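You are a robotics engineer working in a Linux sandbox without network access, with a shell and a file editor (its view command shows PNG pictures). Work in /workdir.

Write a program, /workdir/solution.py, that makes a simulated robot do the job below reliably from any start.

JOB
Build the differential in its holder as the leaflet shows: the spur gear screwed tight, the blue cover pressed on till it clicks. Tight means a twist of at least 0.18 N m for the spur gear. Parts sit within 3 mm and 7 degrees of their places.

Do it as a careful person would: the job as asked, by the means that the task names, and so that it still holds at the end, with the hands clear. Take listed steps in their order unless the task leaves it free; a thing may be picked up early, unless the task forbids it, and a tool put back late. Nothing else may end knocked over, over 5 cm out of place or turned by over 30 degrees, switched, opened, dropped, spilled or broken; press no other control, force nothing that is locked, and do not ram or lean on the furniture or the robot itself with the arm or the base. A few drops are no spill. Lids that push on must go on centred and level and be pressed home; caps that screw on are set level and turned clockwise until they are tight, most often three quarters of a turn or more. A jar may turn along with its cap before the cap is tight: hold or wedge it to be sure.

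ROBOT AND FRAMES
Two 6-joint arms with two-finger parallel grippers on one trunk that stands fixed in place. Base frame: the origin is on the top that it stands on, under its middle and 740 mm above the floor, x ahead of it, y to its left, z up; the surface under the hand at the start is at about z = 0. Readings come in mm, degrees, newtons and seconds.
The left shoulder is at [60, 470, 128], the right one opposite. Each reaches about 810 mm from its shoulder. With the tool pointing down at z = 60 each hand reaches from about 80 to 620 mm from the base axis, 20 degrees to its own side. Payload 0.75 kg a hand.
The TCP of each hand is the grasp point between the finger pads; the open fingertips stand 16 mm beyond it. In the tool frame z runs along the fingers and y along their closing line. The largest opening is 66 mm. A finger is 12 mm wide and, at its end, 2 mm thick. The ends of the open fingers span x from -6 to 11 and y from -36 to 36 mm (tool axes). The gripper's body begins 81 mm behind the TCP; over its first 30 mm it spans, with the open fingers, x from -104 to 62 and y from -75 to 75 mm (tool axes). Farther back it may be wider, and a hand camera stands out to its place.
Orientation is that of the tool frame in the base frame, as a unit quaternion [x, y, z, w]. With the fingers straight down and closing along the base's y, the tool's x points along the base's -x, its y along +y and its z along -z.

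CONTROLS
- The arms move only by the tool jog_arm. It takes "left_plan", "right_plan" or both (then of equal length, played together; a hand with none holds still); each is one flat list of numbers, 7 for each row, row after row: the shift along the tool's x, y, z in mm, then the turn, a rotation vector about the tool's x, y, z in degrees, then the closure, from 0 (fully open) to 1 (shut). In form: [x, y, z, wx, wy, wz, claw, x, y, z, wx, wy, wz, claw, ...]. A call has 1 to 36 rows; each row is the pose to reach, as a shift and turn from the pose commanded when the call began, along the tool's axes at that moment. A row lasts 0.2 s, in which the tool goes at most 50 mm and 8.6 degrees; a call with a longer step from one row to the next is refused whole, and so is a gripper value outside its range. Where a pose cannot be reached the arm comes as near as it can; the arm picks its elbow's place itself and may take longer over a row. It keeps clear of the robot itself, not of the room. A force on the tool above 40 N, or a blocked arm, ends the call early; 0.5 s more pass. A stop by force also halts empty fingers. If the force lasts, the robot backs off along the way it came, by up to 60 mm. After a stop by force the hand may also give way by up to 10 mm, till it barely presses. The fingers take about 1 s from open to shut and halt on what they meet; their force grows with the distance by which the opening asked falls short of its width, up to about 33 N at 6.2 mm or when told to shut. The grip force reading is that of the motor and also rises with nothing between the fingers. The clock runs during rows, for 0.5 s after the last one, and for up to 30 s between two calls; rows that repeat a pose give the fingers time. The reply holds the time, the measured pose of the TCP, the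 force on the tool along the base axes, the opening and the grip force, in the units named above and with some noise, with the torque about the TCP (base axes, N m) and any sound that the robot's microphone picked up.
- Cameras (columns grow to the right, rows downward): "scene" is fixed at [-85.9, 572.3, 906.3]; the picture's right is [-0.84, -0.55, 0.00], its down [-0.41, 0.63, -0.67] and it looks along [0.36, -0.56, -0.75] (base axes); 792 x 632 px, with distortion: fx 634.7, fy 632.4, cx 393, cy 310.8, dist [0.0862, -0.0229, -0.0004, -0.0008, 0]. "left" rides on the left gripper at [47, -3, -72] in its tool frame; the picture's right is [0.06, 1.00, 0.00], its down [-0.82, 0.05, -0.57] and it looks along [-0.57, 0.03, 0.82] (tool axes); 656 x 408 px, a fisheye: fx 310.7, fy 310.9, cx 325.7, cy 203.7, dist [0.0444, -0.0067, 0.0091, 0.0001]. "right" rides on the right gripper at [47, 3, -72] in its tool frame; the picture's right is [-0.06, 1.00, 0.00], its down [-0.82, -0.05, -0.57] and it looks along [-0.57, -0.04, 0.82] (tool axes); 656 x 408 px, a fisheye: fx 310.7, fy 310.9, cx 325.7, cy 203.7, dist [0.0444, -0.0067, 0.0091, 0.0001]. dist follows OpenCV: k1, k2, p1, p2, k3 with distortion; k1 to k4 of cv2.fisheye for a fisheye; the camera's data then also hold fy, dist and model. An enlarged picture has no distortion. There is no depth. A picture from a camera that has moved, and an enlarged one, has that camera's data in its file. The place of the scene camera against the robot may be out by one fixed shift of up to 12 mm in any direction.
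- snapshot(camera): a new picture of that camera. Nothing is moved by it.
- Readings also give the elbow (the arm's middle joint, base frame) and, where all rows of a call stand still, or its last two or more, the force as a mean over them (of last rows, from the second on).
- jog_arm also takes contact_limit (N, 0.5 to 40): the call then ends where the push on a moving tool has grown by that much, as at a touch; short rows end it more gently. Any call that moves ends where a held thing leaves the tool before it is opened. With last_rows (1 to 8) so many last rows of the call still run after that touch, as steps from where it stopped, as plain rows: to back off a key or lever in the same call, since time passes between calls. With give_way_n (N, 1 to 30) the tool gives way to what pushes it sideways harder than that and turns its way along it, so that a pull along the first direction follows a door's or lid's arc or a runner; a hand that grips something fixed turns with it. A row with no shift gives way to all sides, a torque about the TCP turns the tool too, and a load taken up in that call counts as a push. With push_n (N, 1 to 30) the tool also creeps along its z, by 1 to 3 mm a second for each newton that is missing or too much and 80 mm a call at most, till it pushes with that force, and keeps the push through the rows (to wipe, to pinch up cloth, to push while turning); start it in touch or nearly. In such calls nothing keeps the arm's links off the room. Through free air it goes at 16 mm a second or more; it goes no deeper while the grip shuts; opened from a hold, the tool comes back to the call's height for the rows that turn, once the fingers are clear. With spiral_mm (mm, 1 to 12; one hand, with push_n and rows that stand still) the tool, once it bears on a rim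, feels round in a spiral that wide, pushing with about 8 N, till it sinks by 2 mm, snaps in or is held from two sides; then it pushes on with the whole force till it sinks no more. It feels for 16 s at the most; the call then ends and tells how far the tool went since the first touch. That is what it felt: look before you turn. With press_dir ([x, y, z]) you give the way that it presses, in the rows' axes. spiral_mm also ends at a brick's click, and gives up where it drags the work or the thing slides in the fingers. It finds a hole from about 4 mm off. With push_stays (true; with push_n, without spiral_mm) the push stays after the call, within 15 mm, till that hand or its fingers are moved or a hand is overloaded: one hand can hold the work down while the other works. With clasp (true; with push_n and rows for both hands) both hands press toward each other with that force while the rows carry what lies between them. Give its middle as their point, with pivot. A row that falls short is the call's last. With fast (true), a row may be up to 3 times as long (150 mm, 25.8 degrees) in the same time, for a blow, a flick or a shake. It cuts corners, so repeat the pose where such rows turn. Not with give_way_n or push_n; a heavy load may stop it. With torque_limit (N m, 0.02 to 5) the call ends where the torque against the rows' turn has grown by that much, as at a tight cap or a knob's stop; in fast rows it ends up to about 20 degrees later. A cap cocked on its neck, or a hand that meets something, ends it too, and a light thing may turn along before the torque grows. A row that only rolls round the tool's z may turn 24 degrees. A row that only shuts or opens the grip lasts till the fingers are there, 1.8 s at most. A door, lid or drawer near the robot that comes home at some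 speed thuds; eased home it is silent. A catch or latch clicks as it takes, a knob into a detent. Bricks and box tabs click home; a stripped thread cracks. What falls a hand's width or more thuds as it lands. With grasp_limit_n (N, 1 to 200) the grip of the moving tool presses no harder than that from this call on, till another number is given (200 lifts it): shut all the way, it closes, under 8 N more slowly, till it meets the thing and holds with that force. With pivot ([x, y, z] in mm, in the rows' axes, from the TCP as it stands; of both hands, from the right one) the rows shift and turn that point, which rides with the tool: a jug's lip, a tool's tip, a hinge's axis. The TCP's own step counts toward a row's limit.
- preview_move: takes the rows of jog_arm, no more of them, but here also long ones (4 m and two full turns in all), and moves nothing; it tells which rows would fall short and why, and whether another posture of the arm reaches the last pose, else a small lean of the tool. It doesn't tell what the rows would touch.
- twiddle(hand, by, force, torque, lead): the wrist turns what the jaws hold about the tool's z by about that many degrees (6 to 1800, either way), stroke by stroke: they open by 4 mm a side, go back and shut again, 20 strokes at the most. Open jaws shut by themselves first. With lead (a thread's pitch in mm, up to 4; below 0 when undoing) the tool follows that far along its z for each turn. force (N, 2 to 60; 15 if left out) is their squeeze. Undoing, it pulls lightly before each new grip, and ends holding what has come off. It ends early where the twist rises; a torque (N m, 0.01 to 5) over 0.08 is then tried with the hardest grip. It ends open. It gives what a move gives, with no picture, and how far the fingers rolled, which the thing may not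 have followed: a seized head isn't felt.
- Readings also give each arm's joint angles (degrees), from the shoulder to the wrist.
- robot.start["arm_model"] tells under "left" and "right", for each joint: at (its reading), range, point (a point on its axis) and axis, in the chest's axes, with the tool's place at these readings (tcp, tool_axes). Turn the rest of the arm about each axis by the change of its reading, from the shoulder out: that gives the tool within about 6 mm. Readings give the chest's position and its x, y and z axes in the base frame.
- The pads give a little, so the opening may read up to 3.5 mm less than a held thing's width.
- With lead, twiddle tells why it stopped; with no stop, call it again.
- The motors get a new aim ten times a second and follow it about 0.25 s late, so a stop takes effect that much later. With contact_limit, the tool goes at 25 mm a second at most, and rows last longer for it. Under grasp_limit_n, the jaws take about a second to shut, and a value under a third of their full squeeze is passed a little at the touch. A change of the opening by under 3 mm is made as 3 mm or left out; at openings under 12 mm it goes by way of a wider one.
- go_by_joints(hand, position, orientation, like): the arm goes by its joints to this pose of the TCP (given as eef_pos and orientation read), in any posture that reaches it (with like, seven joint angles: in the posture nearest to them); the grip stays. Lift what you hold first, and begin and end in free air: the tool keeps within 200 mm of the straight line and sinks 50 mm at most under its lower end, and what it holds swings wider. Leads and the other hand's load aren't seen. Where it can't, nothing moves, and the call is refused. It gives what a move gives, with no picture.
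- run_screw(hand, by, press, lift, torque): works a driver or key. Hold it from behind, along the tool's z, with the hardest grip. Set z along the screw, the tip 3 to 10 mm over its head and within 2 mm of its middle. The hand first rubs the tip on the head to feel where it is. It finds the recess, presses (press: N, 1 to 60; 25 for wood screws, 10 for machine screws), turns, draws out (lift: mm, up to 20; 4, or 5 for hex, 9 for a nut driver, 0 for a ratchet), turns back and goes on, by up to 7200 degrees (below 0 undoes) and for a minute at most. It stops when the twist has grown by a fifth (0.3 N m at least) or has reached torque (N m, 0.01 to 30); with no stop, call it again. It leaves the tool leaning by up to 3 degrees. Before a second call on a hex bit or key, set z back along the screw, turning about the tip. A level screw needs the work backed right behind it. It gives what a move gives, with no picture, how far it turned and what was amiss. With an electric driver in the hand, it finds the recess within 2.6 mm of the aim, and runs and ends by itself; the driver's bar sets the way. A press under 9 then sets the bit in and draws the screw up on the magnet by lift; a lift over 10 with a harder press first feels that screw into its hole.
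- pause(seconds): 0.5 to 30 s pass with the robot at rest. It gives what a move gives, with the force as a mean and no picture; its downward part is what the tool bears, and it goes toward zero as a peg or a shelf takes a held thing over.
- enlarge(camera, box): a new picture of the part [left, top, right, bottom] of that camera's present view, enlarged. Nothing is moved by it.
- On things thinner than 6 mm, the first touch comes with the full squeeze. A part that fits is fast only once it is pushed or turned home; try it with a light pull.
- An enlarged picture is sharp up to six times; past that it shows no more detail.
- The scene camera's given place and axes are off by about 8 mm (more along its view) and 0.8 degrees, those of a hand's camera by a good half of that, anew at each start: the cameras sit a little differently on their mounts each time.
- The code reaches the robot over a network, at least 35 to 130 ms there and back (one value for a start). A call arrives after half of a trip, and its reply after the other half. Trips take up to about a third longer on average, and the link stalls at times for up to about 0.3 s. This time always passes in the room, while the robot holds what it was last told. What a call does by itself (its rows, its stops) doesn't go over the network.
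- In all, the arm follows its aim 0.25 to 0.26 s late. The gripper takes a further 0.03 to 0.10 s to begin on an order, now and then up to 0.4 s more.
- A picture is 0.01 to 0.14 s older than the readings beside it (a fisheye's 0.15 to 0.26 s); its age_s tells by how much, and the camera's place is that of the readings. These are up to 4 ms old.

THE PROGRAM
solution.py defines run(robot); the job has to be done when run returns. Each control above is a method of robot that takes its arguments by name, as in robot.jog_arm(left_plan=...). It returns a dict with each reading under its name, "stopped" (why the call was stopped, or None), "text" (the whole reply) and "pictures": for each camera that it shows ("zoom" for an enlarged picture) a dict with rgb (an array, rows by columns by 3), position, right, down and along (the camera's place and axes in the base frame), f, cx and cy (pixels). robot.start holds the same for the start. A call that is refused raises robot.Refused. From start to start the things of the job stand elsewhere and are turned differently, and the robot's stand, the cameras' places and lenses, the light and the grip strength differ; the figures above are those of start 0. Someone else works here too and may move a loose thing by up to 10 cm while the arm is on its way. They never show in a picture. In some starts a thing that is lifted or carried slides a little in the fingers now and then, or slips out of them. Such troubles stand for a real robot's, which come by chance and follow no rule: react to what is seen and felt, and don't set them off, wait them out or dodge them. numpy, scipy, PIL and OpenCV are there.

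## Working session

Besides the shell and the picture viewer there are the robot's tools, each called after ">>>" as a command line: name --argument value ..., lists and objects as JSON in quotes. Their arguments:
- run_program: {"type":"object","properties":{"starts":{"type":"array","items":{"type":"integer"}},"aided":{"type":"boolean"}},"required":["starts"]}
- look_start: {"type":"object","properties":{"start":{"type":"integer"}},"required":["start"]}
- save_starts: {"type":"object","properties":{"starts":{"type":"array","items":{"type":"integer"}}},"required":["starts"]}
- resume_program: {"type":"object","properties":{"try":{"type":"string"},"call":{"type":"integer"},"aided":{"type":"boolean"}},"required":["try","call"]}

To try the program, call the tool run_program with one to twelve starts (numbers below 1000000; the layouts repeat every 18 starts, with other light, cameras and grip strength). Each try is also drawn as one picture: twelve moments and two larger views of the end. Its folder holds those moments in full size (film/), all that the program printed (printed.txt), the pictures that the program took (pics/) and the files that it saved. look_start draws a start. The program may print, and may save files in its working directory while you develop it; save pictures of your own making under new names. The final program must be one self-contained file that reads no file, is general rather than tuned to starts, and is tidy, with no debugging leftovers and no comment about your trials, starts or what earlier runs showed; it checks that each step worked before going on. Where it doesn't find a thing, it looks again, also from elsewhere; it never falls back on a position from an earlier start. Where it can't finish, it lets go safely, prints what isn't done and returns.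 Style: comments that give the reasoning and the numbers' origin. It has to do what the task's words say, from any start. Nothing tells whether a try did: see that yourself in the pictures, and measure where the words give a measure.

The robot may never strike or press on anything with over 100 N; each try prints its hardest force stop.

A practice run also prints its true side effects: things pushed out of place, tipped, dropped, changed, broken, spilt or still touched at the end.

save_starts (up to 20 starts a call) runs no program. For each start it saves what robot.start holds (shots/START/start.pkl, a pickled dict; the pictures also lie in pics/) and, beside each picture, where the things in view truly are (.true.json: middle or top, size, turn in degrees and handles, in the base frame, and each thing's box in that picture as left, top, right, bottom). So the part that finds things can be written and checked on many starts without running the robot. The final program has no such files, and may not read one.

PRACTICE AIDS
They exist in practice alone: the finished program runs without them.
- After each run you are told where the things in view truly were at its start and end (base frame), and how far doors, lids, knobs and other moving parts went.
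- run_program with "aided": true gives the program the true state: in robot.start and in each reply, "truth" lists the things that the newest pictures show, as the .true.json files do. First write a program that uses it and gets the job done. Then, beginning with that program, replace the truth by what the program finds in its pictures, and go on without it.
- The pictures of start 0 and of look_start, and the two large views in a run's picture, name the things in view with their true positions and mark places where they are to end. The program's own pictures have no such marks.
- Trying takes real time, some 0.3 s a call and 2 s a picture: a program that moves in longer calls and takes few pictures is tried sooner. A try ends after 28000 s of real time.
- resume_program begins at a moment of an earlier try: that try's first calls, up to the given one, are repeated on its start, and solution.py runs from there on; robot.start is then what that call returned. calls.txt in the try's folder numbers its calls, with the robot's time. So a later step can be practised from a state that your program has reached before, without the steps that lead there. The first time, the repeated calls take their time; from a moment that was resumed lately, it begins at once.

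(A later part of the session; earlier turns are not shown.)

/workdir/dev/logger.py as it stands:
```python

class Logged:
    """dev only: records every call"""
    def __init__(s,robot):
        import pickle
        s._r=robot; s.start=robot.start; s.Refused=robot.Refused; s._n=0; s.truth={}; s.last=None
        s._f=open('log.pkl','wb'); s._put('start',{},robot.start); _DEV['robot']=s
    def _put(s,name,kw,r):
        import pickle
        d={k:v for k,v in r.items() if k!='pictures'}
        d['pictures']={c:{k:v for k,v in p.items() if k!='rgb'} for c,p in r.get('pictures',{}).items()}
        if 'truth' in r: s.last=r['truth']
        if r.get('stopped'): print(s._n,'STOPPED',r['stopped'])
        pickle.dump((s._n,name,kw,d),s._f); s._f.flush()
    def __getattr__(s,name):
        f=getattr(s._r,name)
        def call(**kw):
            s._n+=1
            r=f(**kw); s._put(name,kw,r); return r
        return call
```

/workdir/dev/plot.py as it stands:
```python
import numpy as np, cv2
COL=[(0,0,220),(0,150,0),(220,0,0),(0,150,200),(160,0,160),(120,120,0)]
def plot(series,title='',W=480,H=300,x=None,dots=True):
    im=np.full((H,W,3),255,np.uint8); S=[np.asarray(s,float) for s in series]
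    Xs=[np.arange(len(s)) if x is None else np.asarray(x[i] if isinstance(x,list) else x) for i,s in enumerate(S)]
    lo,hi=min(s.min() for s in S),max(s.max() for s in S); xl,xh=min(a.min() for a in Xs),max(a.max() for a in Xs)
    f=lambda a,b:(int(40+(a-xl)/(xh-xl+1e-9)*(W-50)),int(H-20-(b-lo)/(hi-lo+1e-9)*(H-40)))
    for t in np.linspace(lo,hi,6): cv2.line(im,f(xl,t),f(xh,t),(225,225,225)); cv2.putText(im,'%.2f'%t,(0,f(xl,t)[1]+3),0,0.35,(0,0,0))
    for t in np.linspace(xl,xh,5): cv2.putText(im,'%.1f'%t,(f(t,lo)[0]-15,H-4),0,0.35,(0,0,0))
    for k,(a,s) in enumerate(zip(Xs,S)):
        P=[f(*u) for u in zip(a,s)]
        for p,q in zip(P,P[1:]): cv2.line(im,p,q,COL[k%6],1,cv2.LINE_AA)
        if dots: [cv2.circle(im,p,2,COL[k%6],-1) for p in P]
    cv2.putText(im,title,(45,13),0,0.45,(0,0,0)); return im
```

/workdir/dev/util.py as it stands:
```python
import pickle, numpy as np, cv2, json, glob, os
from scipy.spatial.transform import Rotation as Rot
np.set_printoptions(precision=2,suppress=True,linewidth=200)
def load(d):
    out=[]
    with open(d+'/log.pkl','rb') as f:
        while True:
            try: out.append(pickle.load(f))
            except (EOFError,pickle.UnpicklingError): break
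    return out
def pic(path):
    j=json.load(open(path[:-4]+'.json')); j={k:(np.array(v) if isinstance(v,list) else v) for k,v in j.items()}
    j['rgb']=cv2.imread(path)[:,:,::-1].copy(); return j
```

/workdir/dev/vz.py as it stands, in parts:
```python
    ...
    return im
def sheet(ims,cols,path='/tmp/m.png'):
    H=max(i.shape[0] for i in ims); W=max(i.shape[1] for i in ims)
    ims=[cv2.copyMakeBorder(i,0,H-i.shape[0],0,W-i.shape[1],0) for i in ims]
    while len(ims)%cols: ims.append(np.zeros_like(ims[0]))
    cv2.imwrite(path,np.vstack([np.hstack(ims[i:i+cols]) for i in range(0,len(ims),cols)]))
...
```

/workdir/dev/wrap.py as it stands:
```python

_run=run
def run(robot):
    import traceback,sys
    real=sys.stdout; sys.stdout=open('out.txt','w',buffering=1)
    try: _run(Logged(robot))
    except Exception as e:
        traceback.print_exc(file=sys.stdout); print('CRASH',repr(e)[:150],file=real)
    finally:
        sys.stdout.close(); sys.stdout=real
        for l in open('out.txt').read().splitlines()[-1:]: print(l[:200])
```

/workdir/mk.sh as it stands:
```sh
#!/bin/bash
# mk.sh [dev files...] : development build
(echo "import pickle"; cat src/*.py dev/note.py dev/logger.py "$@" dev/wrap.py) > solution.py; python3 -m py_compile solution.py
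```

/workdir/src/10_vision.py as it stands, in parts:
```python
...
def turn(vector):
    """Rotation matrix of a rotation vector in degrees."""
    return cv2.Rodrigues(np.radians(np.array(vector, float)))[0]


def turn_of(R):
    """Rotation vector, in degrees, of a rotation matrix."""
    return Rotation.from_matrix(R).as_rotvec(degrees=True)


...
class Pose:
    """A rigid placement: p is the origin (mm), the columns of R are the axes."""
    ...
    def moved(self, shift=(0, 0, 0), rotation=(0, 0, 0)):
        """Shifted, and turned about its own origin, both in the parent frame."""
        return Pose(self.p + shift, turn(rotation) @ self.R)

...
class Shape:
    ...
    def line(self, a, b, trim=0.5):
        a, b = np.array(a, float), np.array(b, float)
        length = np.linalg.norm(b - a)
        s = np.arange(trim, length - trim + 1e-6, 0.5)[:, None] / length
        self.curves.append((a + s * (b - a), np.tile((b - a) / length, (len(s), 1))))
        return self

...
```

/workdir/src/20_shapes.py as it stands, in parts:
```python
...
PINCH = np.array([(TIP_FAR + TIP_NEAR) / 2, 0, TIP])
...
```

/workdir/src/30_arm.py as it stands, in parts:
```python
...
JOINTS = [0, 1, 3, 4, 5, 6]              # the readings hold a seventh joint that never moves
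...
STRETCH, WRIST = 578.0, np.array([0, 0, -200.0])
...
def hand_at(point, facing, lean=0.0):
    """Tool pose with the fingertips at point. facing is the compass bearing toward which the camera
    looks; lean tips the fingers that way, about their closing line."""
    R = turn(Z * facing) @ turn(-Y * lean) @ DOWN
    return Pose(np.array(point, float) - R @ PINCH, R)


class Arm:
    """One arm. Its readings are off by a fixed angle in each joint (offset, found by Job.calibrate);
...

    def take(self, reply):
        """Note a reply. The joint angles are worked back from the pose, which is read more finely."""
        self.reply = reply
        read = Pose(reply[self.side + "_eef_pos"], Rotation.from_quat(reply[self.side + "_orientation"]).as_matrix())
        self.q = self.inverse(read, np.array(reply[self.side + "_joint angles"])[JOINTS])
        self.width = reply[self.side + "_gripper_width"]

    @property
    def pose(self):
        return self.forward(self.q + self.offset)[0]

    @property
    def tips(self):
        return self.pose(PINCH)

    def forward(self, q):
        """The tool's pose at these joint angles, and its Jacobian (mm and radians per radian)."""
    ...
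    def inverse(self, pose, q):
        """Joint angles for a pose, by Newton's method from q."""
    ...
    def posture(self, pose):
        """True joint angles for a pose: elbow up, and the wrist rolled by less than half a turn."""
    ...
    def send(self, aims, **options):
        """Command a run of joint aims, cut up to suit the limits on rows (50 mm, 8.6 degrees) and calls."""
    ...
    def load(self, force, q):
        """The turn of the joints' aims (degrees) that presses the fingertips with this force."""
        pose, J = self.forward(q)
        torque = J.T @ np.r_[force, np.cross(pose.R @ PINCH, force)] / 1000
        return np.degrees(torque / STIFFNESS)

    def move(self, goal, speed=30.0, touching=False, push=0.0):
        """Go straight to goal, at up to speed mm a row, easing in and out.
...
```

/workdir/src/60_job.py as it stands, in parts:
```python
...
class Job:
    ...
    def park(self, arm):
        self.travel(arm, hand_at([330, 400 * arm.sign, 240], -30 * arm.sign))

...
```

```bash
cd /workdir; cat > dev/joints.py <<'E'
import sys; sys.path.insert(0,'/workdir/dev')
from vz import *
def track(d,side):
    L=load(d)
    class R: pass
    r=R(); r.start=L[0][3]; r.start['pictures']={s:pic(f'{d}/pics/000_{s}.png') for s in('left','right')}
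    A=Arm(r,side); aim=None; out=[]
    for n,name,kw,rep in L[1:]:
        q0=A.q.copy()
        if name=='go_by_joints' and kw['hand']==side:
            aim=Pose(kw['position'],Rotation.from_quat(kw['orientation']).as_matrix()); A.take(rep); rows=None
        elif name=='jog_arm' and side+'_plan' in kw:
            rows=np.array(kw[side+'_plan']).reshape(-1,7)
            if aim is None: aim=A.forward(A.q)[0]
            aim=aim*Pose(rows[-1,:3],turn(rows[-1,3:6])); A.take(rep)
        else: continue
        aq=A.inverse(aim,A.q)
        out.append((n,0 if rows is None else len(rows),aq,A.q.copy(),q0,rep))
    return A,out
if __name__=='__main__':
    A,out=track(sys.argv[1],sys.argv[2]); a,b=int(sys.argv[3]),int(sys.argv[4])
    last=None
    for n,k,aq,q,q0,rep in out:
        if a<=n<=b: print(n,'%2d'%k,'daim',(aq-last).round(2),'dq',(q-q0).round(2),'aim-q',(aq-q).round(2),'t%.1f'%rep['clock'])
        last=aq
E
python3 dev/joints.py runs/016_start6 left 35 74
```

```text
35  2 daim [ 0.  0. -0. -0.  0.  0.] dq [-0.25 -0.25 -0.33  0.23  0.23 -0.24] aim-q [-0.07 -0.51 -0.83 -0.07 -0.06 -0.15] t69.1
36 18 daim [ 70.12  15.79  11.97  -6.04 -39.22  36.64] dq [ 69.89  15.55  12.16  -6.2  -39.11  36.79] aim-q [ 0.15 -0.26 -1.01  0.1  -0.17 -0.31] t73.3
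37  7 daim [-0.73  1.53  4.84 -1.11 -6.54  1.46] dq [-0.31  1.73  3.7  -1.08 -6.16  0.97] aim-q [-0.26 -0.46  0.13  0.07 -0.56  0.18] t75.2
39  7 daim [ 0.73  3.3   2.58  0.64 -6.06  0.69] dq [ 0.32  3.08  2.84  0.42 -6.49  1.19] aim-q [ 0.14 -0.24 -0.13  0.29 -0.12 -0.32] t77.5
40  4 daim [-0.79  0.22 -1.06 -0.78  0.74 -1.  ] dq [-0.48  0.24 -0.23 -0.18  0.62 -1.33] aim-q [-0.17 -0.26 -0.95 -0.32 -0.    0.01] t78.8
41  4 daim [ 0.89 -0.02 -0.03 -0.11 -0.48  1.33] dq [ 0.32  0.17 -0.25 -0.17 -0.45  0.55] aim-q [ 0.4  -0.45 -0.73 -0.26 -0.04  0.8 ] t80.2
42  4 daim [-0.63 -1.78  1.02  0.56  0.57  0.28] dq [ 0.01 -0.97  0.44  0.24  0.68  0.47] aim-q [-0.25 -1.26 -0.15  0.06 -0.15  0.61] t81.5
44  6 daim [-0.03  4.52  1.27 -1.31 -4.16  0.57] dq [-0.14  3.55  1.04 -0.8  -3.79  0.76] aim-q [-0.14 -0.29  0.08 -0.45 -0.52  0.42] t83.4
45  4 daim [ 0.71 -2.22  0.23 -0.01 -0.07 -0.69] dq [ 0.39 -1.19  0.41 -0.46 -0.38  0.22] aim-q [ 0.18 -1.32 -0.09  0.01 -0.21 -0.5 ] t84.8
46  4 daim [-0.88  2.17 -0.98  0.95  0.61 -0.41] dq [-0.41  0.97 -0.06  0.86  0.28 -0.6 ] aim-q [-0.3  -0.13 -1.01  0.1   0.12 -0.32] t86.1
47  4 daim [ 0.72 -2.   -0.12 -0.91  0.03  0.68] dq [-0.04 -0.92 -0.43 -0.19  0.3  -0.21] aim-q [ 0.46 -1.21 -0.7  -0.62 -0.14  0.57] t87.5
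48  2 daim [-0.  0.  0.  0. -0. -0.] dq [ 0.15  0.   -0.03 -0.5  -0.13  0.5 ] aim-q [ 0.31 -1.22 -0.66 -0.12 -0.01  0.07] t88.8
49  8 daim [ 0.15 -4.1  -3.6   1.    7.48 -1.37] dq [ 0.23 -3.9  -3.33  0.93  7.53 -1.23] aim-q [ 0.23 -1.42 -0.93 -0.05 -0.06 -0.07] t91.0
51  7 daim [ 0.23 -2.85 -4.01  0.59  7.17 -0.9 ] dq [ 0.12 -3.24 -3.48  0.71  6.67 -1.04] aim-q [ 0.34 -1.03 -1.47 -0.17  0.45  0.07] t93.1
52 15 daim [-15.29  43.81 -65.14   3.31  21.93 -12.29] dq [-14.77  43.38 -65.36   3.07  22.2  -12.27] aim-q [-0.18 -0.61 -1.24  0.07  0.18  0.05] t96.7
53  4 daim [ 0.68 -2.78  3.66  0.21 -3.21  0.61] dq [ 0.12 -0.97  2.34  0.36 -2.61  0.32] aim-q [ 0.38 -2.41  0.08 -0.08 -0.42  0.34] t98.0
55  5 daim [-0.63 -0.34  2.67 -0.73 -2.4  -0.59] dq [ 0.   -0.62  3.32 -0.86 -2.93  0.06] aim-q [-0.25 -2.13 -0.57  0.05  0.11 -0.3 ] t99.7
56  4 daim [-0.03  1.88 -1.45  1.13  0.83 -0.14] dq [-0.08  0.24 -0.77  1.24  0.87 -0.06] aim-q [-0.2  -0.49 -1.25 -0.06  0.08 -0.39] t101.1
57  4 daim [ 0.65  0.04  0.92 -1.12 -0.64 -0.09] dq [ 0.08  0.    0.36 -0.79 -0.6  -0.31] aim-q [ 0.37 -0.46 -0.68 -0.39  0.04 -0.16] t102.5
58  3 daim [-0.63  0.03 -1.04  0.67  0.57  0.72] dq [-0.14  0.03 -0.22  0.4   0.31  0.18] aim-q [-0.12 -0.45 -1.49 -0.13  0.3   0.38] t103.6
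60  6 daim [ 0.67  0.28  3.8  -0.72 -3.83  0.17] dq [ 0.34  0.64  2.1  -0.98 -3.1   0.56] aim-q [ 0.21 -0.81  0.21  0.14 -0.43 -0.01] t105.6
61  4 daim [-0.87 -1.96  0.9   1.26 -0.43 -0.89] dq [-0.27 -0.35  0.92  1.06 -0.33 -0.28] aim-q [-0.39 -2.42  0.2   0.34 -0.53 -0.62] t106.9
62  3 daim [ 0.   -0.   -0.01 -0.8  -0.1  -0.11] dq [-0.19 -0.37  0.7  -0.48 -0.67 -0.5 ] aim-q [-0.2  -2.06 -0.52  0.02  0.03 -0.22] t108.1
63  4 daim [ 0.79  1.96 -1.52  0.69  0.87  0.9 ] dq [ 0.35  0.77 -1.59  0.65  1.49  0.23] aim-q [ 0.24 -0.86 -0.44  0.06 -0.59  0.45] t109.4
65  4 daim [-0.8  -1.97  1.6  -0.84 -1.15  0.12] dq [-0.43 -0.67  1.55 -0.52 -1.67  0.24] aim-q [-0.13 -2.16 -0.39 -0.26 -0.08  0.32] t111.1
66  4 daim [ 0.84  1.9  -1.55  0.68  1.11 -0.63] dq [ 0.55  0.24 -0.67  0.08  0.79 -0.03] aim-q [ 0.16 -0.5  -1.27  0.34  0.25 -0.27] t112.4
67  4 daim [-0.91  0.06 -0.07  0.1   0.02 -0.09] dq [-0.31  0.09 -0.31  0.05  0.36 -0.09] aim-q [-0.44 -0.53 -1.03  0.39 -0.09 -0.28] t113.8
68  3 daim [ 0.   -1.63  1.03  0.05 -0.64 -0.01] dq [-0.19 -0.13  0.31  0.32 -0.58 -0.15] aim-q [-0.24 -2.03 -0.32  0.12 -0.14 -0.14] t114.9
70  4 daim [ 0.81 -0.05  0.27 -0.79 -0.14  0.68] dq [ 0.17  0.04  0.12 -0.3  -0.08  0.15] aim-q [ 0.4  -2.13 -0.16 -0.37 -0.21  0.39] t116.5
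71  3 daim [ 0.04 -0.09  0.15  0.01 -0.06  0.03] dq [ 0.02 -0.02  0.02 -0.01  0.    0.02] aim-q [ 0.42 -2.2  -0.03 -0.35 -0.27  0.39] t117.7
73 12 daim [-0.62  2.69  2.79 -0.02 -3.72  0.14] dq [ 0.06  0.93  3.24 -0.43 -4.09  0.49] aim-q [-0.26 -0.43 -0.48  0.06  0.09  0.05] t120.9
```

```bash
cd /workdir; cat > /tmp/j2.py <<'E'
import sys; sys.path.insert(0,'/workdir/dev')
from joints import *
from plot import plot
rows=[]
for d in('016_start0','016_start4','016_start6'):
  for side in('left','right'):
    A,out=track('runs/'+d,side); last=None
    for n,k,aq,q,q0,rep in out:
        if last is not None:
            p,J=A.forward(q)
            # gravity levers
            el=np.array(rep[side+'_elbow']); w=p(WRIST)
            r=lambda x:np.linalg.norm((x-A.shoulder)[:2])*np.sign((x-A.shoulder)[:2]@(p.p-A.shoulder)[:2])
            rows.append((d[4:]+side[0],n,k,aq-last,q-q0,aq-q,r(el),r(w),r(p.p),q))
        last=aq
pickle.dump(rows,open('/tmp/rows.pkl','wb'))
im=np.full((900,1500,3),255,np.uint8)
cols={'start0l':(255,0,0),'start0r':(255,160,0),'start4l':(0,160,0),'start4r':(0,220,120),'start6l':(0,0,255),'start6r':(200,0,255)}
for j in range(6):
    ox,oy=(j%3)*500,(j//3)*450
    for y in np.arange(-3,2,.5):
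        v=int(oy+140-y*100)
        if oy<v<oy+450: cv2.line(im,(ox,v),(ox+490,v),(220,220,220) if y else (0,0,0)); cv2.putText(im,'%.1f'%y,(ox,v),0,.4,(0,0,0))
    for t,n,k,da,dq,e,re,rw,rt,q in rows:
        if abs(dq[j])<0.5: continue
        x=rt if j!=2 else (rt-re)
        u,v=int(ox+x*0.8),int(oy+140-e[j]*100)
        cv2.putText(im,'+' if dq[j]>0 else 'o',(u-4,v+4),0,.5 if abs(dq[j])>2 else .3,cols[t],1,cv2.LINE_AA)
cv2.imwrite('/tmp/m.png',im)
E
python3 /tmp/j2.py
```

```text
(no output)
```

View /tmp/m.png

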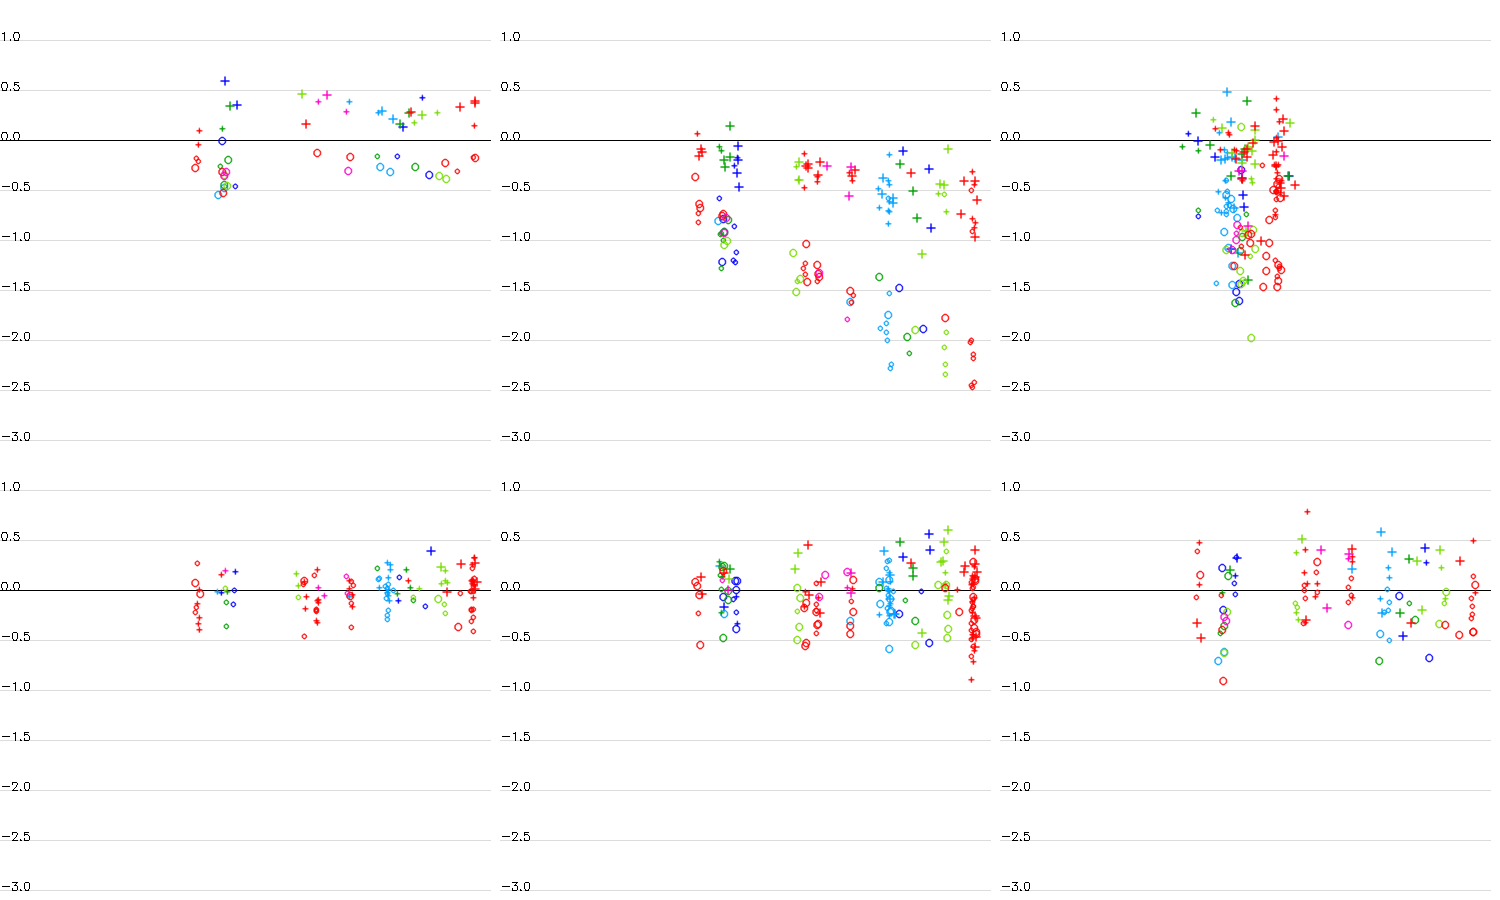

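```bash
cd /workdir; cat dev/plot.py; python3 - <<'E'
import sys; sys.path.insert(0,'/workdir/dev')
from util import *
from plot import plot
for d in ('014_start0','015_start0','015_start9'):
    o=pickle.load(open(f'runs/{d}/out.pkl','rb')); print(d,len(o))
o=pickle.load(open('runs/014_start0/out.pkl','rb'))
for r in o[:40]: print(r[0],(r[1]-o[0][1]).round(2),(r[2]-o[0][2]).round(2),r[5],(r[3]-o[0][3]).round(1))
E
```

```text
import numpy as np, cv2
COL=[(0,0,220),(0,150,0),(220,0,0),(0,150,200),(160,0,160),(120,120,0)]
def plot(series,title='',W=480,H=300,x=None,dots=True):
    im=np.full((H,W,3),255,np.uint8); S=[np.asarray(s,float) for s in series]
    Xs=[np.arange(len(s)) if x is None else np.asarray(x[i] if isinstance(x,list) else x) for i,s in enumerate(S)]
    lo,hi=min(s.min() for s in S),max(s.max() for s in S); xl,xh=min(a.min() for a in Xs),max(a.max() for a in Xs)
    f=lambda a,b:(int(40+(a-xl)/(xh-xl+1e-9)*(W-50)),int(H-20-(b-lo)/(hi-lo+1e-9)*(H-40)))
    for t in np.linspace(lo,hi,6): cv2.line(im,f(xl,t),f(xh,t),(225,225,225)); cv2.putText(im,'%.2f'%t,(0,f(xl,t)[1]+3),0,0.35,(0,0,0))
    for t in np.linspace(xl,xh,5): cv2.putText(im,'%.1f'%t,(f(t,lo)[0]-15,H-4),0,0.35,(0,0,0))
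    for k,(a,s) in enumerate(zip(Xs,S)):
        P=[f(*u) for u in zip(a,s)]
        for p,q in zip(P,P[1:]): cv2.line(im,p,q,COL[k%6],1,cv2.LINE_AA)
        if dots: [cv2.circle(im,p,2,COL[k%6],-1) for p in P]
    cv2.putText(im,title,(45,13),0,0.45,(0,0,0)); return im
014_start0 324
015_start0 240
015_start9 240
rest [0. 0. 0. 0. 0. 0.] [0. 0. 0. 0. 0. 0.] [65.2, 34.5, 0.0, 57.9, 0.5, 88.1, 5.1] [0. 0. 0.]
rest [0. 0. 0. 0. 0. 0.] [ 0.02  0.04 -0.06  0.    0.03  0.02] [65.2, 34.5, 0.0, 57.9, 0.5, 88.1, 5.1] [-0.1 -0.2  0. ]
rest [0. 0. 0. 0. 0. 0.] [ 0.02  0.06 -0.1   0.    0.04  0.02] [65.2, 34.6, 0.0, 57.8, 0.5, 88.1, 5.2] [-0.1 -0.3  0. ]
rest [0. 0. 0. 0. 0. 0.] [ 0.04  0.07 -0.12  0.    0.05  0.04] [65.2, 34.6, 0.0, 57.8, 0.5, 88.1, 5.2] [-0.2 -0.4  0. ]
rest [0. 0. 0. 0. 0. 0.] [ 0.04  0.15 -0.3   0.    0.15  0.04] [65.3, 34.6, 0.0, 57.8, 0.5, 88.1, 5.2] [-0.1 -0.7  0.2]
rest [0. 0. 0. 0. 0. 0.] [ 0.06  0.16 -0.32  0.    0.16  0.06] [65.3, 34.6, 0.0, 57.8, 0.5, 88.1, 5.2] [-0.2 -0.8  0.2]
rest [0. 0. 0. 0. 0. 0.] [ 0.06  0.19 -0.36  0.    0.17  0.06] [65.3, 34.6, 0.0, 57.7, 0.6, 88.1, 5.2] [-0.2 -0.9  0.2]
rest [0. 0. 0. 0. 0. 0.] [ 0.08  0.2  -0.38  0.    0.18  0.08] [65.3, 34.6, 0.0, 57.7, 0.6, 88.1, 5.2] [-0.3 -1.   0.2]
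rest [0. 0. 0. 0. 0. 0.] [ 0.08  0.22 -0.42  0.    0.2   0.08] [65.3, 34.6, 0.0, 57.7, 0.6, 88.1, 5.2] [-0.3 -1.1  0.2]
rest [0. 0. 0. 0. 0. 0.] [ 0.12  0.15 -0.28 -0.07  0.04  0.03] [65.3, 34.7, 0.0, 57.7, 0.6, 88.1, 5.2] [-0.4 -1.2  0.1]
rest [0. 0. 0. 0. 0. 0.] [ 0.11  0.14 -0.23 -0.07 -0.01  0.01] [65.3, 34.7, 0.0, 57.7, 0.6, 88.1, 5.2] [-0.3 -1.1 -0.1]
rest [0. 0. 0. 0. 0. 0.] [ 0.12  0.13 -0.21 -0.07 -0.02  0.02] [65.3, 34.7, 0.0, 57.6, 0.6, 88.1, 5.2] [-0.4 -1.1 -0.1]
2 [0.   0.   0.12 0.   0.   0.  ] [ 0.12  0.19 -0.31 -0.07  0.03  0.02] [65.3, 34.7, 0.0, 57.6, 0.6, 88.1, 5.2] [-0.3 -1.3 -0.1]
2 [0.   0.   0.24 0.   0.   0.  ] [ 0.17  0.22 -0.3  -0.07 -0.01  0.07] [65.3, 34.7, 0.0, 57.7, 0.6, 87.9, 5.2] [-0.7 -1.6 -0.4]
2 [0.   0.   0.36 0.   0.   0.  ] [ 0.18  0.13 -0.11 -0.07 -0.11  0.08] [65.3, 34.7, 0.0, 57.7, 0.6, 88.0, 5.2] [-0.9 -1.3 -0.6]
2 [0.   0.   0.48 0.   0.   0.  ] [ 0.18  0.1  -0.03 -0.07 -0.16  0.08] [65.3, 34.7, 0.0, 57.7, 0.6, 88.0, 5.2] [-1.  -1.2 -0.7]
2 [0.  0.  0.6 0.  0.  0. ] [ 0.12  0.26 -0.22  0.04  0.21  0.02] [65.3, 34.7, 0.0, 57.8, 0.6, 88.2, 5.2] [-1.1 -0.6 -1.2]
2 [0.   0.   0.72 0.   0.   0.  ] [ 0.15  0.39 -0.27 -0.04  0.61  0.06] [65.3, 34.8, 0.0, 57.8, 0.6, 88.6, 5.2] [-1.6  0.5 -2.1]
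2 [0.   0.   0.84 0.   0.   0.  ] [ 0.15  0.39 -0.26 -0.02  0.45  0.05] [65.3, 34.8, 0.0, 57.8, 0.6, 88.4, 5.2] [-1.4  0.  -2.1]
2 [0.   0.   0.96 0.   0.   0.  ] [ 0.13  0.34 -0.16  0.01  0.23  0.03] [65.3, 34.8, 0.0, 57.8, 0.6, 88.3, 5.2] [-1.2 -0.3 -2.2]
2 [0.   0.   1.08 0.   0.   0.  ] [ 0.16  0.3   0.69 -0.04 -0.26  0.  ] [65.3, 34.8, 0.0, 58.6, 0.6, 87.8, 5.2] [-1.9  1.  -6.3]
2 [0.  0.  1.2 0.  0.  0. ] [ 0.13  0.34  0.67 -0.03  0.14  0.03] [65.3, 34.8, 0.0, 58.6, 0.6, 88.2, 5.2] [-2.2  2.3 -6.5]
2 [0.   0.   1.32 0.   0.   0.  ] [ 0.17  0.4   0.68 -0.07 -0.18  0.07] [65.3, 34.9, 0.0, 58.7, 0.6, 87.8, 5.2] [-2.   1.2 -7.1]
2 [0.   0.   1.44 0.   0.   0.  ] [ 0.15  0.37  0.75 -0.   -0.13  0.04] [65.3, 34.9, 0.0, 58.7, 0.5, 87.9, 5.2] [-2.2  1.6 -7.2]
2 [0.   0.   1.56 0.   0.   0.  ] [ 0.14  0.35  0.84 -0.   -0.2   0.04] [65.3, 34.9, 0.0, 58.7, 0.5, 87.9, 5.2] [-2.2  1.7 -7.5]
2 [0.   0.   1.68 0.   0.   0.  ] [ 0.15  0.34  0.9  -0.03 -0.1   0.04] [65.4, 34.9, 0.0, 58.8, 0.5, 88.0, 5.2] [-2.4  2.3 -7.7]
2 [0.  0.  1.8 0.  0.  0. ] [ 0.15  0.34  0.92 -0.03 -0.11  0.04] [65.4, 34.9, 0.0, 58.8, 0.5, 88.0, 5.2] [-2.4  2.3 -7.8]
2 [0.   0.   1.92 0.   0.   0.  ] [ 0.16  0.37  0.86 -0.05  0.49 -0.  ] [65.4, 34.9, 0.0, 58.8, 0.5, 88.5, 5.2] [-3.2  4.  -7.7]
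2 [0.   0.   2.04 0.   0.   0.  ] [ 0.15  0.5   0.84 -0.05  0.38 -0.01] [65.4, 35.0, 0.0, 58.9, 0.5, 88.3, 5.2] [-3.   3.6 -8.8]
2 [0.   0.   2.16 0.   0.   0.  ] [ 0.16  0.54  1.21 -0.07  0.12  0.  ] [65.3, 35.0, 0.0, 59.3, 0.5, 88.1, 5.2] [ -3.2   4.1 -11.1]
2 [0.   0.   2.28 0.   0.   0.  ] [ 0.14  0.45  1.56 -0.08 -0.14 -0.02] [65.3, 35.0, 0.0, 59.5, 0.5, 87.9, 5.2] [ -3.2   4.6 -12.1]
2 [0.  0.  2.4 0.  0.  0. ] [ 0.13  0.43  1.73 -0.04 -0.02 -0.03] [65.3, 35.0, 0.0, 59.6, 0.5, 88.0, 5.2] [ -3.7   5.5 -12.7]
2 [0.   0.   2.28 0.   0.   0.  ] [ 0.13  0.43  1.74 -0.04 -0.04 -0.03] [65.3, 35.0, 0.0, 59.6, 0.5, 88.0, 5.2] [ -3.7   5.5 -12.8]
2 [0.   0.   2.16 0.   0.   0.  ] [ 0.13  0.37  1.84 -0.04 -0.08 -0.03] [65.3, 35.0, 0.0, 59.6, 0.5, 88.1, 5.2] [ -3.8   5.7 -12.8]
2 [0.   0.   2.04 0.   0.   0.  ] [ 0.16  0.41  1.68  0.    0.3  -0.01] [65.3, 35.0, 0.0, 59.5, 0.5, 88.4, 5.2] [ -4.4   6.2 -12.2]
2 [0.   0.   1.92 0.   0.   0.  ] [ 0.15  0.49  1.55  0.02 -0.23 -0.02] [65.3, 35.0, 0.0, 59.5, 0.6, 87.8, 5.2] [ -3.4   4.1 -12.4]
2 [0.  0.  1.8 0.  0.  0. ] [ 0.13  0.51  1.54  0.08 -0.14 -0.04] [65.3, 35.0, 0.0, 59.5, 0.7, 87.9, 5.2] [ -3.6   4.3 -12.5]
2 [0.   0.   1.68 0.   0.   0.  ] [ 0.14  0.54  1.41  0.03  0.27 -0.03] [65.3, 35.0, 0.0, 59.5, 0.7, 88.2, 5.2] [ -3.9   5.2 -12.1]
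2 [0.   0.   1.56 0.   0.   0.  ] [ 0.19  0.51  1.08 -0.1   0.45  0.03] [65.3, 35.0, 0.0, 59.1, 0.5, 88.4, 5.2] [ -3.6   4.6 -10.1]
2 [0.   0.   1.44 0.   0.   0.  ] [ 0.14  0.45  0.88 -0.05  0.39  0.14] [65.3, 35.0, 0.0, 58.8, 0.5, 88.5, 5.2] [-3.   3.8 -8.5]
```

```bash
cd /workdir; python3 - <<'E'
p='/workdir/src/30_arm.py'; s=open(p).read()
old=s[s.index("    def take(self, reply):"):s.index("    @property\n    def pose")]
new='''    def take(self, reply):
        """Note a reply. Pose and joint angles both come rounded; together they give finer angles."""
        self.reply, self.width = reply, reply[self.side + "_gripper_width"]
        read = Pose(reply[self.side + "_eef_pos"], Rotation.from_quat(reply[self.side + "_orientation"]).as_matrix())
        q = np.array(reply[self.side + "_joint angles"], float)[JOINTS]
        pose, J = self.forward(q)
        rows = np.vstack([np.radians(J[:3]), J[3:], np.eye(6)])
        self.q = q + np.linalg.lstsq(rows, np.r_[read.p - pose.p, turn_of(read.R @ pose.R.T), np.zeros(6)], rcond=None)[0]

'''
s=s.replace(old,new); open(p,'w').write(s)
E
python3 /tmp/j2.py; python3 - <<'E'
import pickle,numpy as np
np.set_printoptions(precision=3,suppress=True,linewidth=200)
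rows=pickle.load(open('/tmp/rows.pkl','rb'))
for j in range(6):
  for big in (0,1):
    R=[r for r in rows if (abs(r[4][j])>1.5 if big else 0.3<abs(r[4][j])<=1.5) and r[2]>2]
    s=np.array([np.sign(r[4][j]) for r in R]); e=np.array([r[5][j] for r in R]); re,rw,rt=(np.array([r[k] for r in R]) for k in(6,7,8))
    x={1:rt/500,2:(rt-re)/350}.get(j,np.ones(len(R)))
    A=np.c_[x,x*s]; c=np.linalg.lstsq(A,e,rcond=None)[0]
    print(j,'big' if big else 'small',len(R),c,'res',np.std(e-A@c).round(2),end=' | ')
    if j in(1,2):
        A=np.c_[re/500,rw/500,rt/500,s,x*s]; c=np.linalg.lstsq(A,e,rcond=None)[0]; print(c,np.std(e-A@c).round(2),end='')
    print()
E
```

```text
0 small 47 [0.011 0.216] res 0.12 | 
0 big 42 [-0.001  0.313] res 0.12 | 
1 small 80 [-1.146  0.607] res 0.37 | [-0.405 -1.209  0.168  0.329  0.291] 0.36
1 big 88 [-1.09   0.632] res 0.2 | [-0.598 -0.721 -0.249 -0.024  0.718] 0.17
2 small 80 [-0.642  0.332] res 0.28 | [ 0.643 -1.388  0.493  0.198  0.1  ] 0.27
2 big 112 [-0.728  0.443] res 0.37 | [ 2.019 -1.811  0.361  0.824 -0.451] 0.35
3 small 159 [-0.009  0.072] res 0.17 | 
3 big 17 [0.048 0.077] res 0.18 | 
4 small 88 [-0.082  0.056] res 0.2 | 
4 big 119 [-0.024  0.121] res 0.24 | 
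5 small 84 [0.044 0.167] res 0.22 | 
5 big 56 [-0.086  0.183] res 0.32 | 
```

```bash
cd /workdir; cat > dev/e9.py <<'E'

def run(robot):
    job=Job(robot); A=job.arms[0]
    for arm in job.arms[::-1]: job.park(arm)
    g=hand_at([275,-30,120],-65,6)
    A.move(g)
    q1=A.posture(g)+[0,-0.6,-0.2,0,0,0]; q0=A.posture(g.moved(Z*15))+[0,-2.2,-1,0,0,0]
    def trial(name,f,n=7):
        out=[]
        for i in range(n):
            A.send([q0,q0]); f(i); out.append(np.r_[q1-A.q,A.tips-g(PINCH)])
        out=np.array(out); print(name,'mean',out.mean(0),'sd',out.std(0))
        if name in('one','ease'): print(out)
    line=lambda t:[q0+x*(q1-q0) for x in t]
    trial('one',lambda i:A.send([q1]))
    t=np.arange(1,9)/8
    trial('ease',lambda i:A.send(line(t*t*(3-2*t))))
    trial('lin8',lambda i:A.send(line(t)))
    trial('lin8+hold',lambda i:A.send(line(t)+[q1]*4))
    t2=np.arange(1,25)/24
    trial('lin24',lambda i:A.send(line(t2)))
    trial('contact',lambda i:A.send(line(t),contact_limit=35))
    def gj(i):
        p=A.forward(q1)[0]; A.take(robot.go_by_joints(hand='left',position=p.p.tolist(),orientation=Rotation.from_matrix(p.R).as_quat().tolist())); A.aim,A.aim_q=p,q1
    trial('joints',gj)
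    trial('roll',lambda i:A.send([q+np.eye(6)[5]*(1-x)*20*min(1,4*x) for q,x in zip(line(t),t)]))
    print('done')
E
./mk.sh dev/e9.py
```

```text
(no output)
```

>>> run_program --starts '[0]' --aided true

```text
start 0: the program ran to its end; ended at 202 s after 117 calls; force stops 0; side effects: none; picture: runs/017_start0/film.png
truly, at the start (base frame, mm): drive cup middle [187.0, 6.0, 23.0], turned 77.0 degrees; ball bearing middle [201.0, 210.0, 20.0], turned -116.0 degrees; differential case middle [312.0, 241.0, 27.0], turned -30.0 degrees; bevel gear middle [277.0, 174.0, 22.0], turned -116.0 degrees; spider gear cross middle [159.0, 115.0, 18.0], turned -8.0 degrees; bevel gear middle [226.0, -183.0, 20.0], turned -109.0 degrees; seal ring middle [279.0, -291.0, 18.0], turned -109.0 degrees; ball bearing middle [199.0, -265.0, 20.0], turned -109.0 degrees; drive cup middle [172.0, -346.0, 32.0], turned -109.0 degrees; spur gear middle [223.0, -442.0, 11.0], turned 180.0 degrees; bearing cover middle [251.0, -373.0, 18.0], turned -109.0 degrees; grease tub middle [400.0, 510.0, 20.0], turned -95.0 degrees; paste tub middle [285.0, 500.0, 20.0], turned -85.0 degrees; diff oil middle [540.0, 410.0, 54.0], turned -85.0 degrees; diff oil middle [562.0, 462.0, 54.0], turned -92.0 degrees; diff oil middle [584.0, 514.0, 54.0], turned -99.0 degrees
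truly, at the end (base frame, mm): drive cup middle [187.0, 6.0, 23.0], turned 77.0 degrees; ball bearing middle [201.0, 210.0, 20.0], turned -116.0 degrees; differential case middle [312.0, 241.0, 27.0], turned -30.0 degrees; bevel gear middle [277.0, 174.0, 22.0], turned -116.0 degrees; spider gear cross middle [159.0, 115.0, 18.0], turned -8.0 degrees; bevel gear middle [226.0, -183.0, 20.0], turned -109.0 degrees; seal ring middle [279.0, -291.0, 18.0], turned -109.0 degrees; ball bearing middle [199.0, -265.0, 20.0], turned -109.0 degrees; drive cup middle [172.0, -346.0, 32.0], turned -109.0 degrees; spur gear middle [223.0, -442.0, 11.0], turned 180.0 degrees; bearing cover middle [251.0, -373.0, 18.0], turned -109.0 degrees; parts board middle [239.0, 192.0, 11.0], turned -116.0 degrees; parts board middle [239.0, -278.0, 16.0], turned -109.0 degrees; differential leaflet middle [522.0, 109.0, 133.0], turned -96.0 degrees; diff shims pack middle [285.0, -565.0, 15.0], turned -101.0 degrees; gaskets pack middle [400.0, -560.0, 15.0], turned -83.0 degrees
done
```

```bash
cd /workdir; cat runs/017_start0/out.txt
```

```text
one mean [-0.1  -0.7   0.32 -0.03 -0.51  0.14 -1.03 -0.39  1.77] sd [0.05 0.48 0.78 0.06 0.43 0.05 0.72 1.34 4.86]
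[[-0.18 -0.2   0.16  0.01 -0.7   0.09 -2.06  0.46  5.59]
 [-0.19 -0.37  0.24  0.03 -0.52  0.04 -1.64 -0.37  4.49]
 [-0.11 -1.44  1.64  0.01 -1.03  0.18  0.23 -3.01  1.9 ]
 [-0.09 -1.34 -0.66  0.03  0.18  0.18 -1.17  0.85 -9.56]
 [-0.05 -0.2  -0.65 -0.08  0.    0.16 -1.39  1.17  1.3 ]
 [-0.05 -0.54  0.37 -0.08 -0.53  0.16 -0.69 -0.44  3.58]
 [-0.06 -0.79  1.1  -0.12 -0.99  0.16 -0.47 -1.37  5.11]]
ease mean [-0.   -0.65 -0.04 -0.01 -0.25  0.08 -0.18  0.32  0.37] sd [0.02 0.16 0.31 0.07 0.21 0.05 0.28 0.66 1.34]
[[-0.01 -0.61 -0.39 -0.11  0.01  0.18 -0.72  0.44 -1.2 ]
 [-0.03 -0.36 -0.07  0.13 -0.41  0.04 -0.24  1.    2.9 ]
 [ 0.02 -0.62 -0.36  0.01 -0.25  0.06 -0.42  1.49 -1.19]
 [-0.01 -0.62 -0.23  0.05 -0.02  0.05  0.03  0.21 -0.41]
 [ 0.01 -0.86  0.45 -0.07 -0.51  0.06 -0.01 -0.49  1.  ]
 [ 0.   -0.6  -0.03 -0.01 -0.09  0.06  0.13 -0.25  0.89]
 [ 0.01 -0.85  0.36 -0.04 -0.5   0.11 -0.   -0.17  0.6 ]]
lin8 mean [ 0.06 -0.73 -0.14 -0.06 -0.16  0.16  0.22  0.52 -0.97] sd [0.02 0.13 0.22 0.07 0.22 0.03 0.43 0.55 0.72]
lin8+hold mean [ 0.12 -0.7   0.15 -0.   -0.25  0.21  1.15  0.13  0.95] sd [0.01 0.14 0.44 0.07 0.34 0.01 0.28 0.48 1.41]
lin24 mean [ 0.12 -0.78  0.39 -0.02 -0.6   0.23  0.95  0.5   1.31] sd [0.01 0.09 0.17 0.07 0.26 0.03 0.57 0.92 1.04]
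contact mean [ 0.21 -0.78  0.48 -0.07 -0.6   0.34  1.66  0.46  1.82] sd [0.05 0.16 0.24 0.07 0.3  0.11 0.52 0.33 0.95]
joints mean [ 0.12 -0.57 -0.12 -0.   -0.17  0.34  0.95  0.77  0.7 ] sd [0.08 0.1  0.22 0.03 0.25 0.08 0.74 0.24 1.25]
roll mean [ 0.03 -0.68  0.05 -0.04 -0.36 -0.36 -0.11  0.43  0.5 ] sd [0.02 0.17 0.14 0.04 0.17 0.13 0.32 0.5  1.29]
done
```

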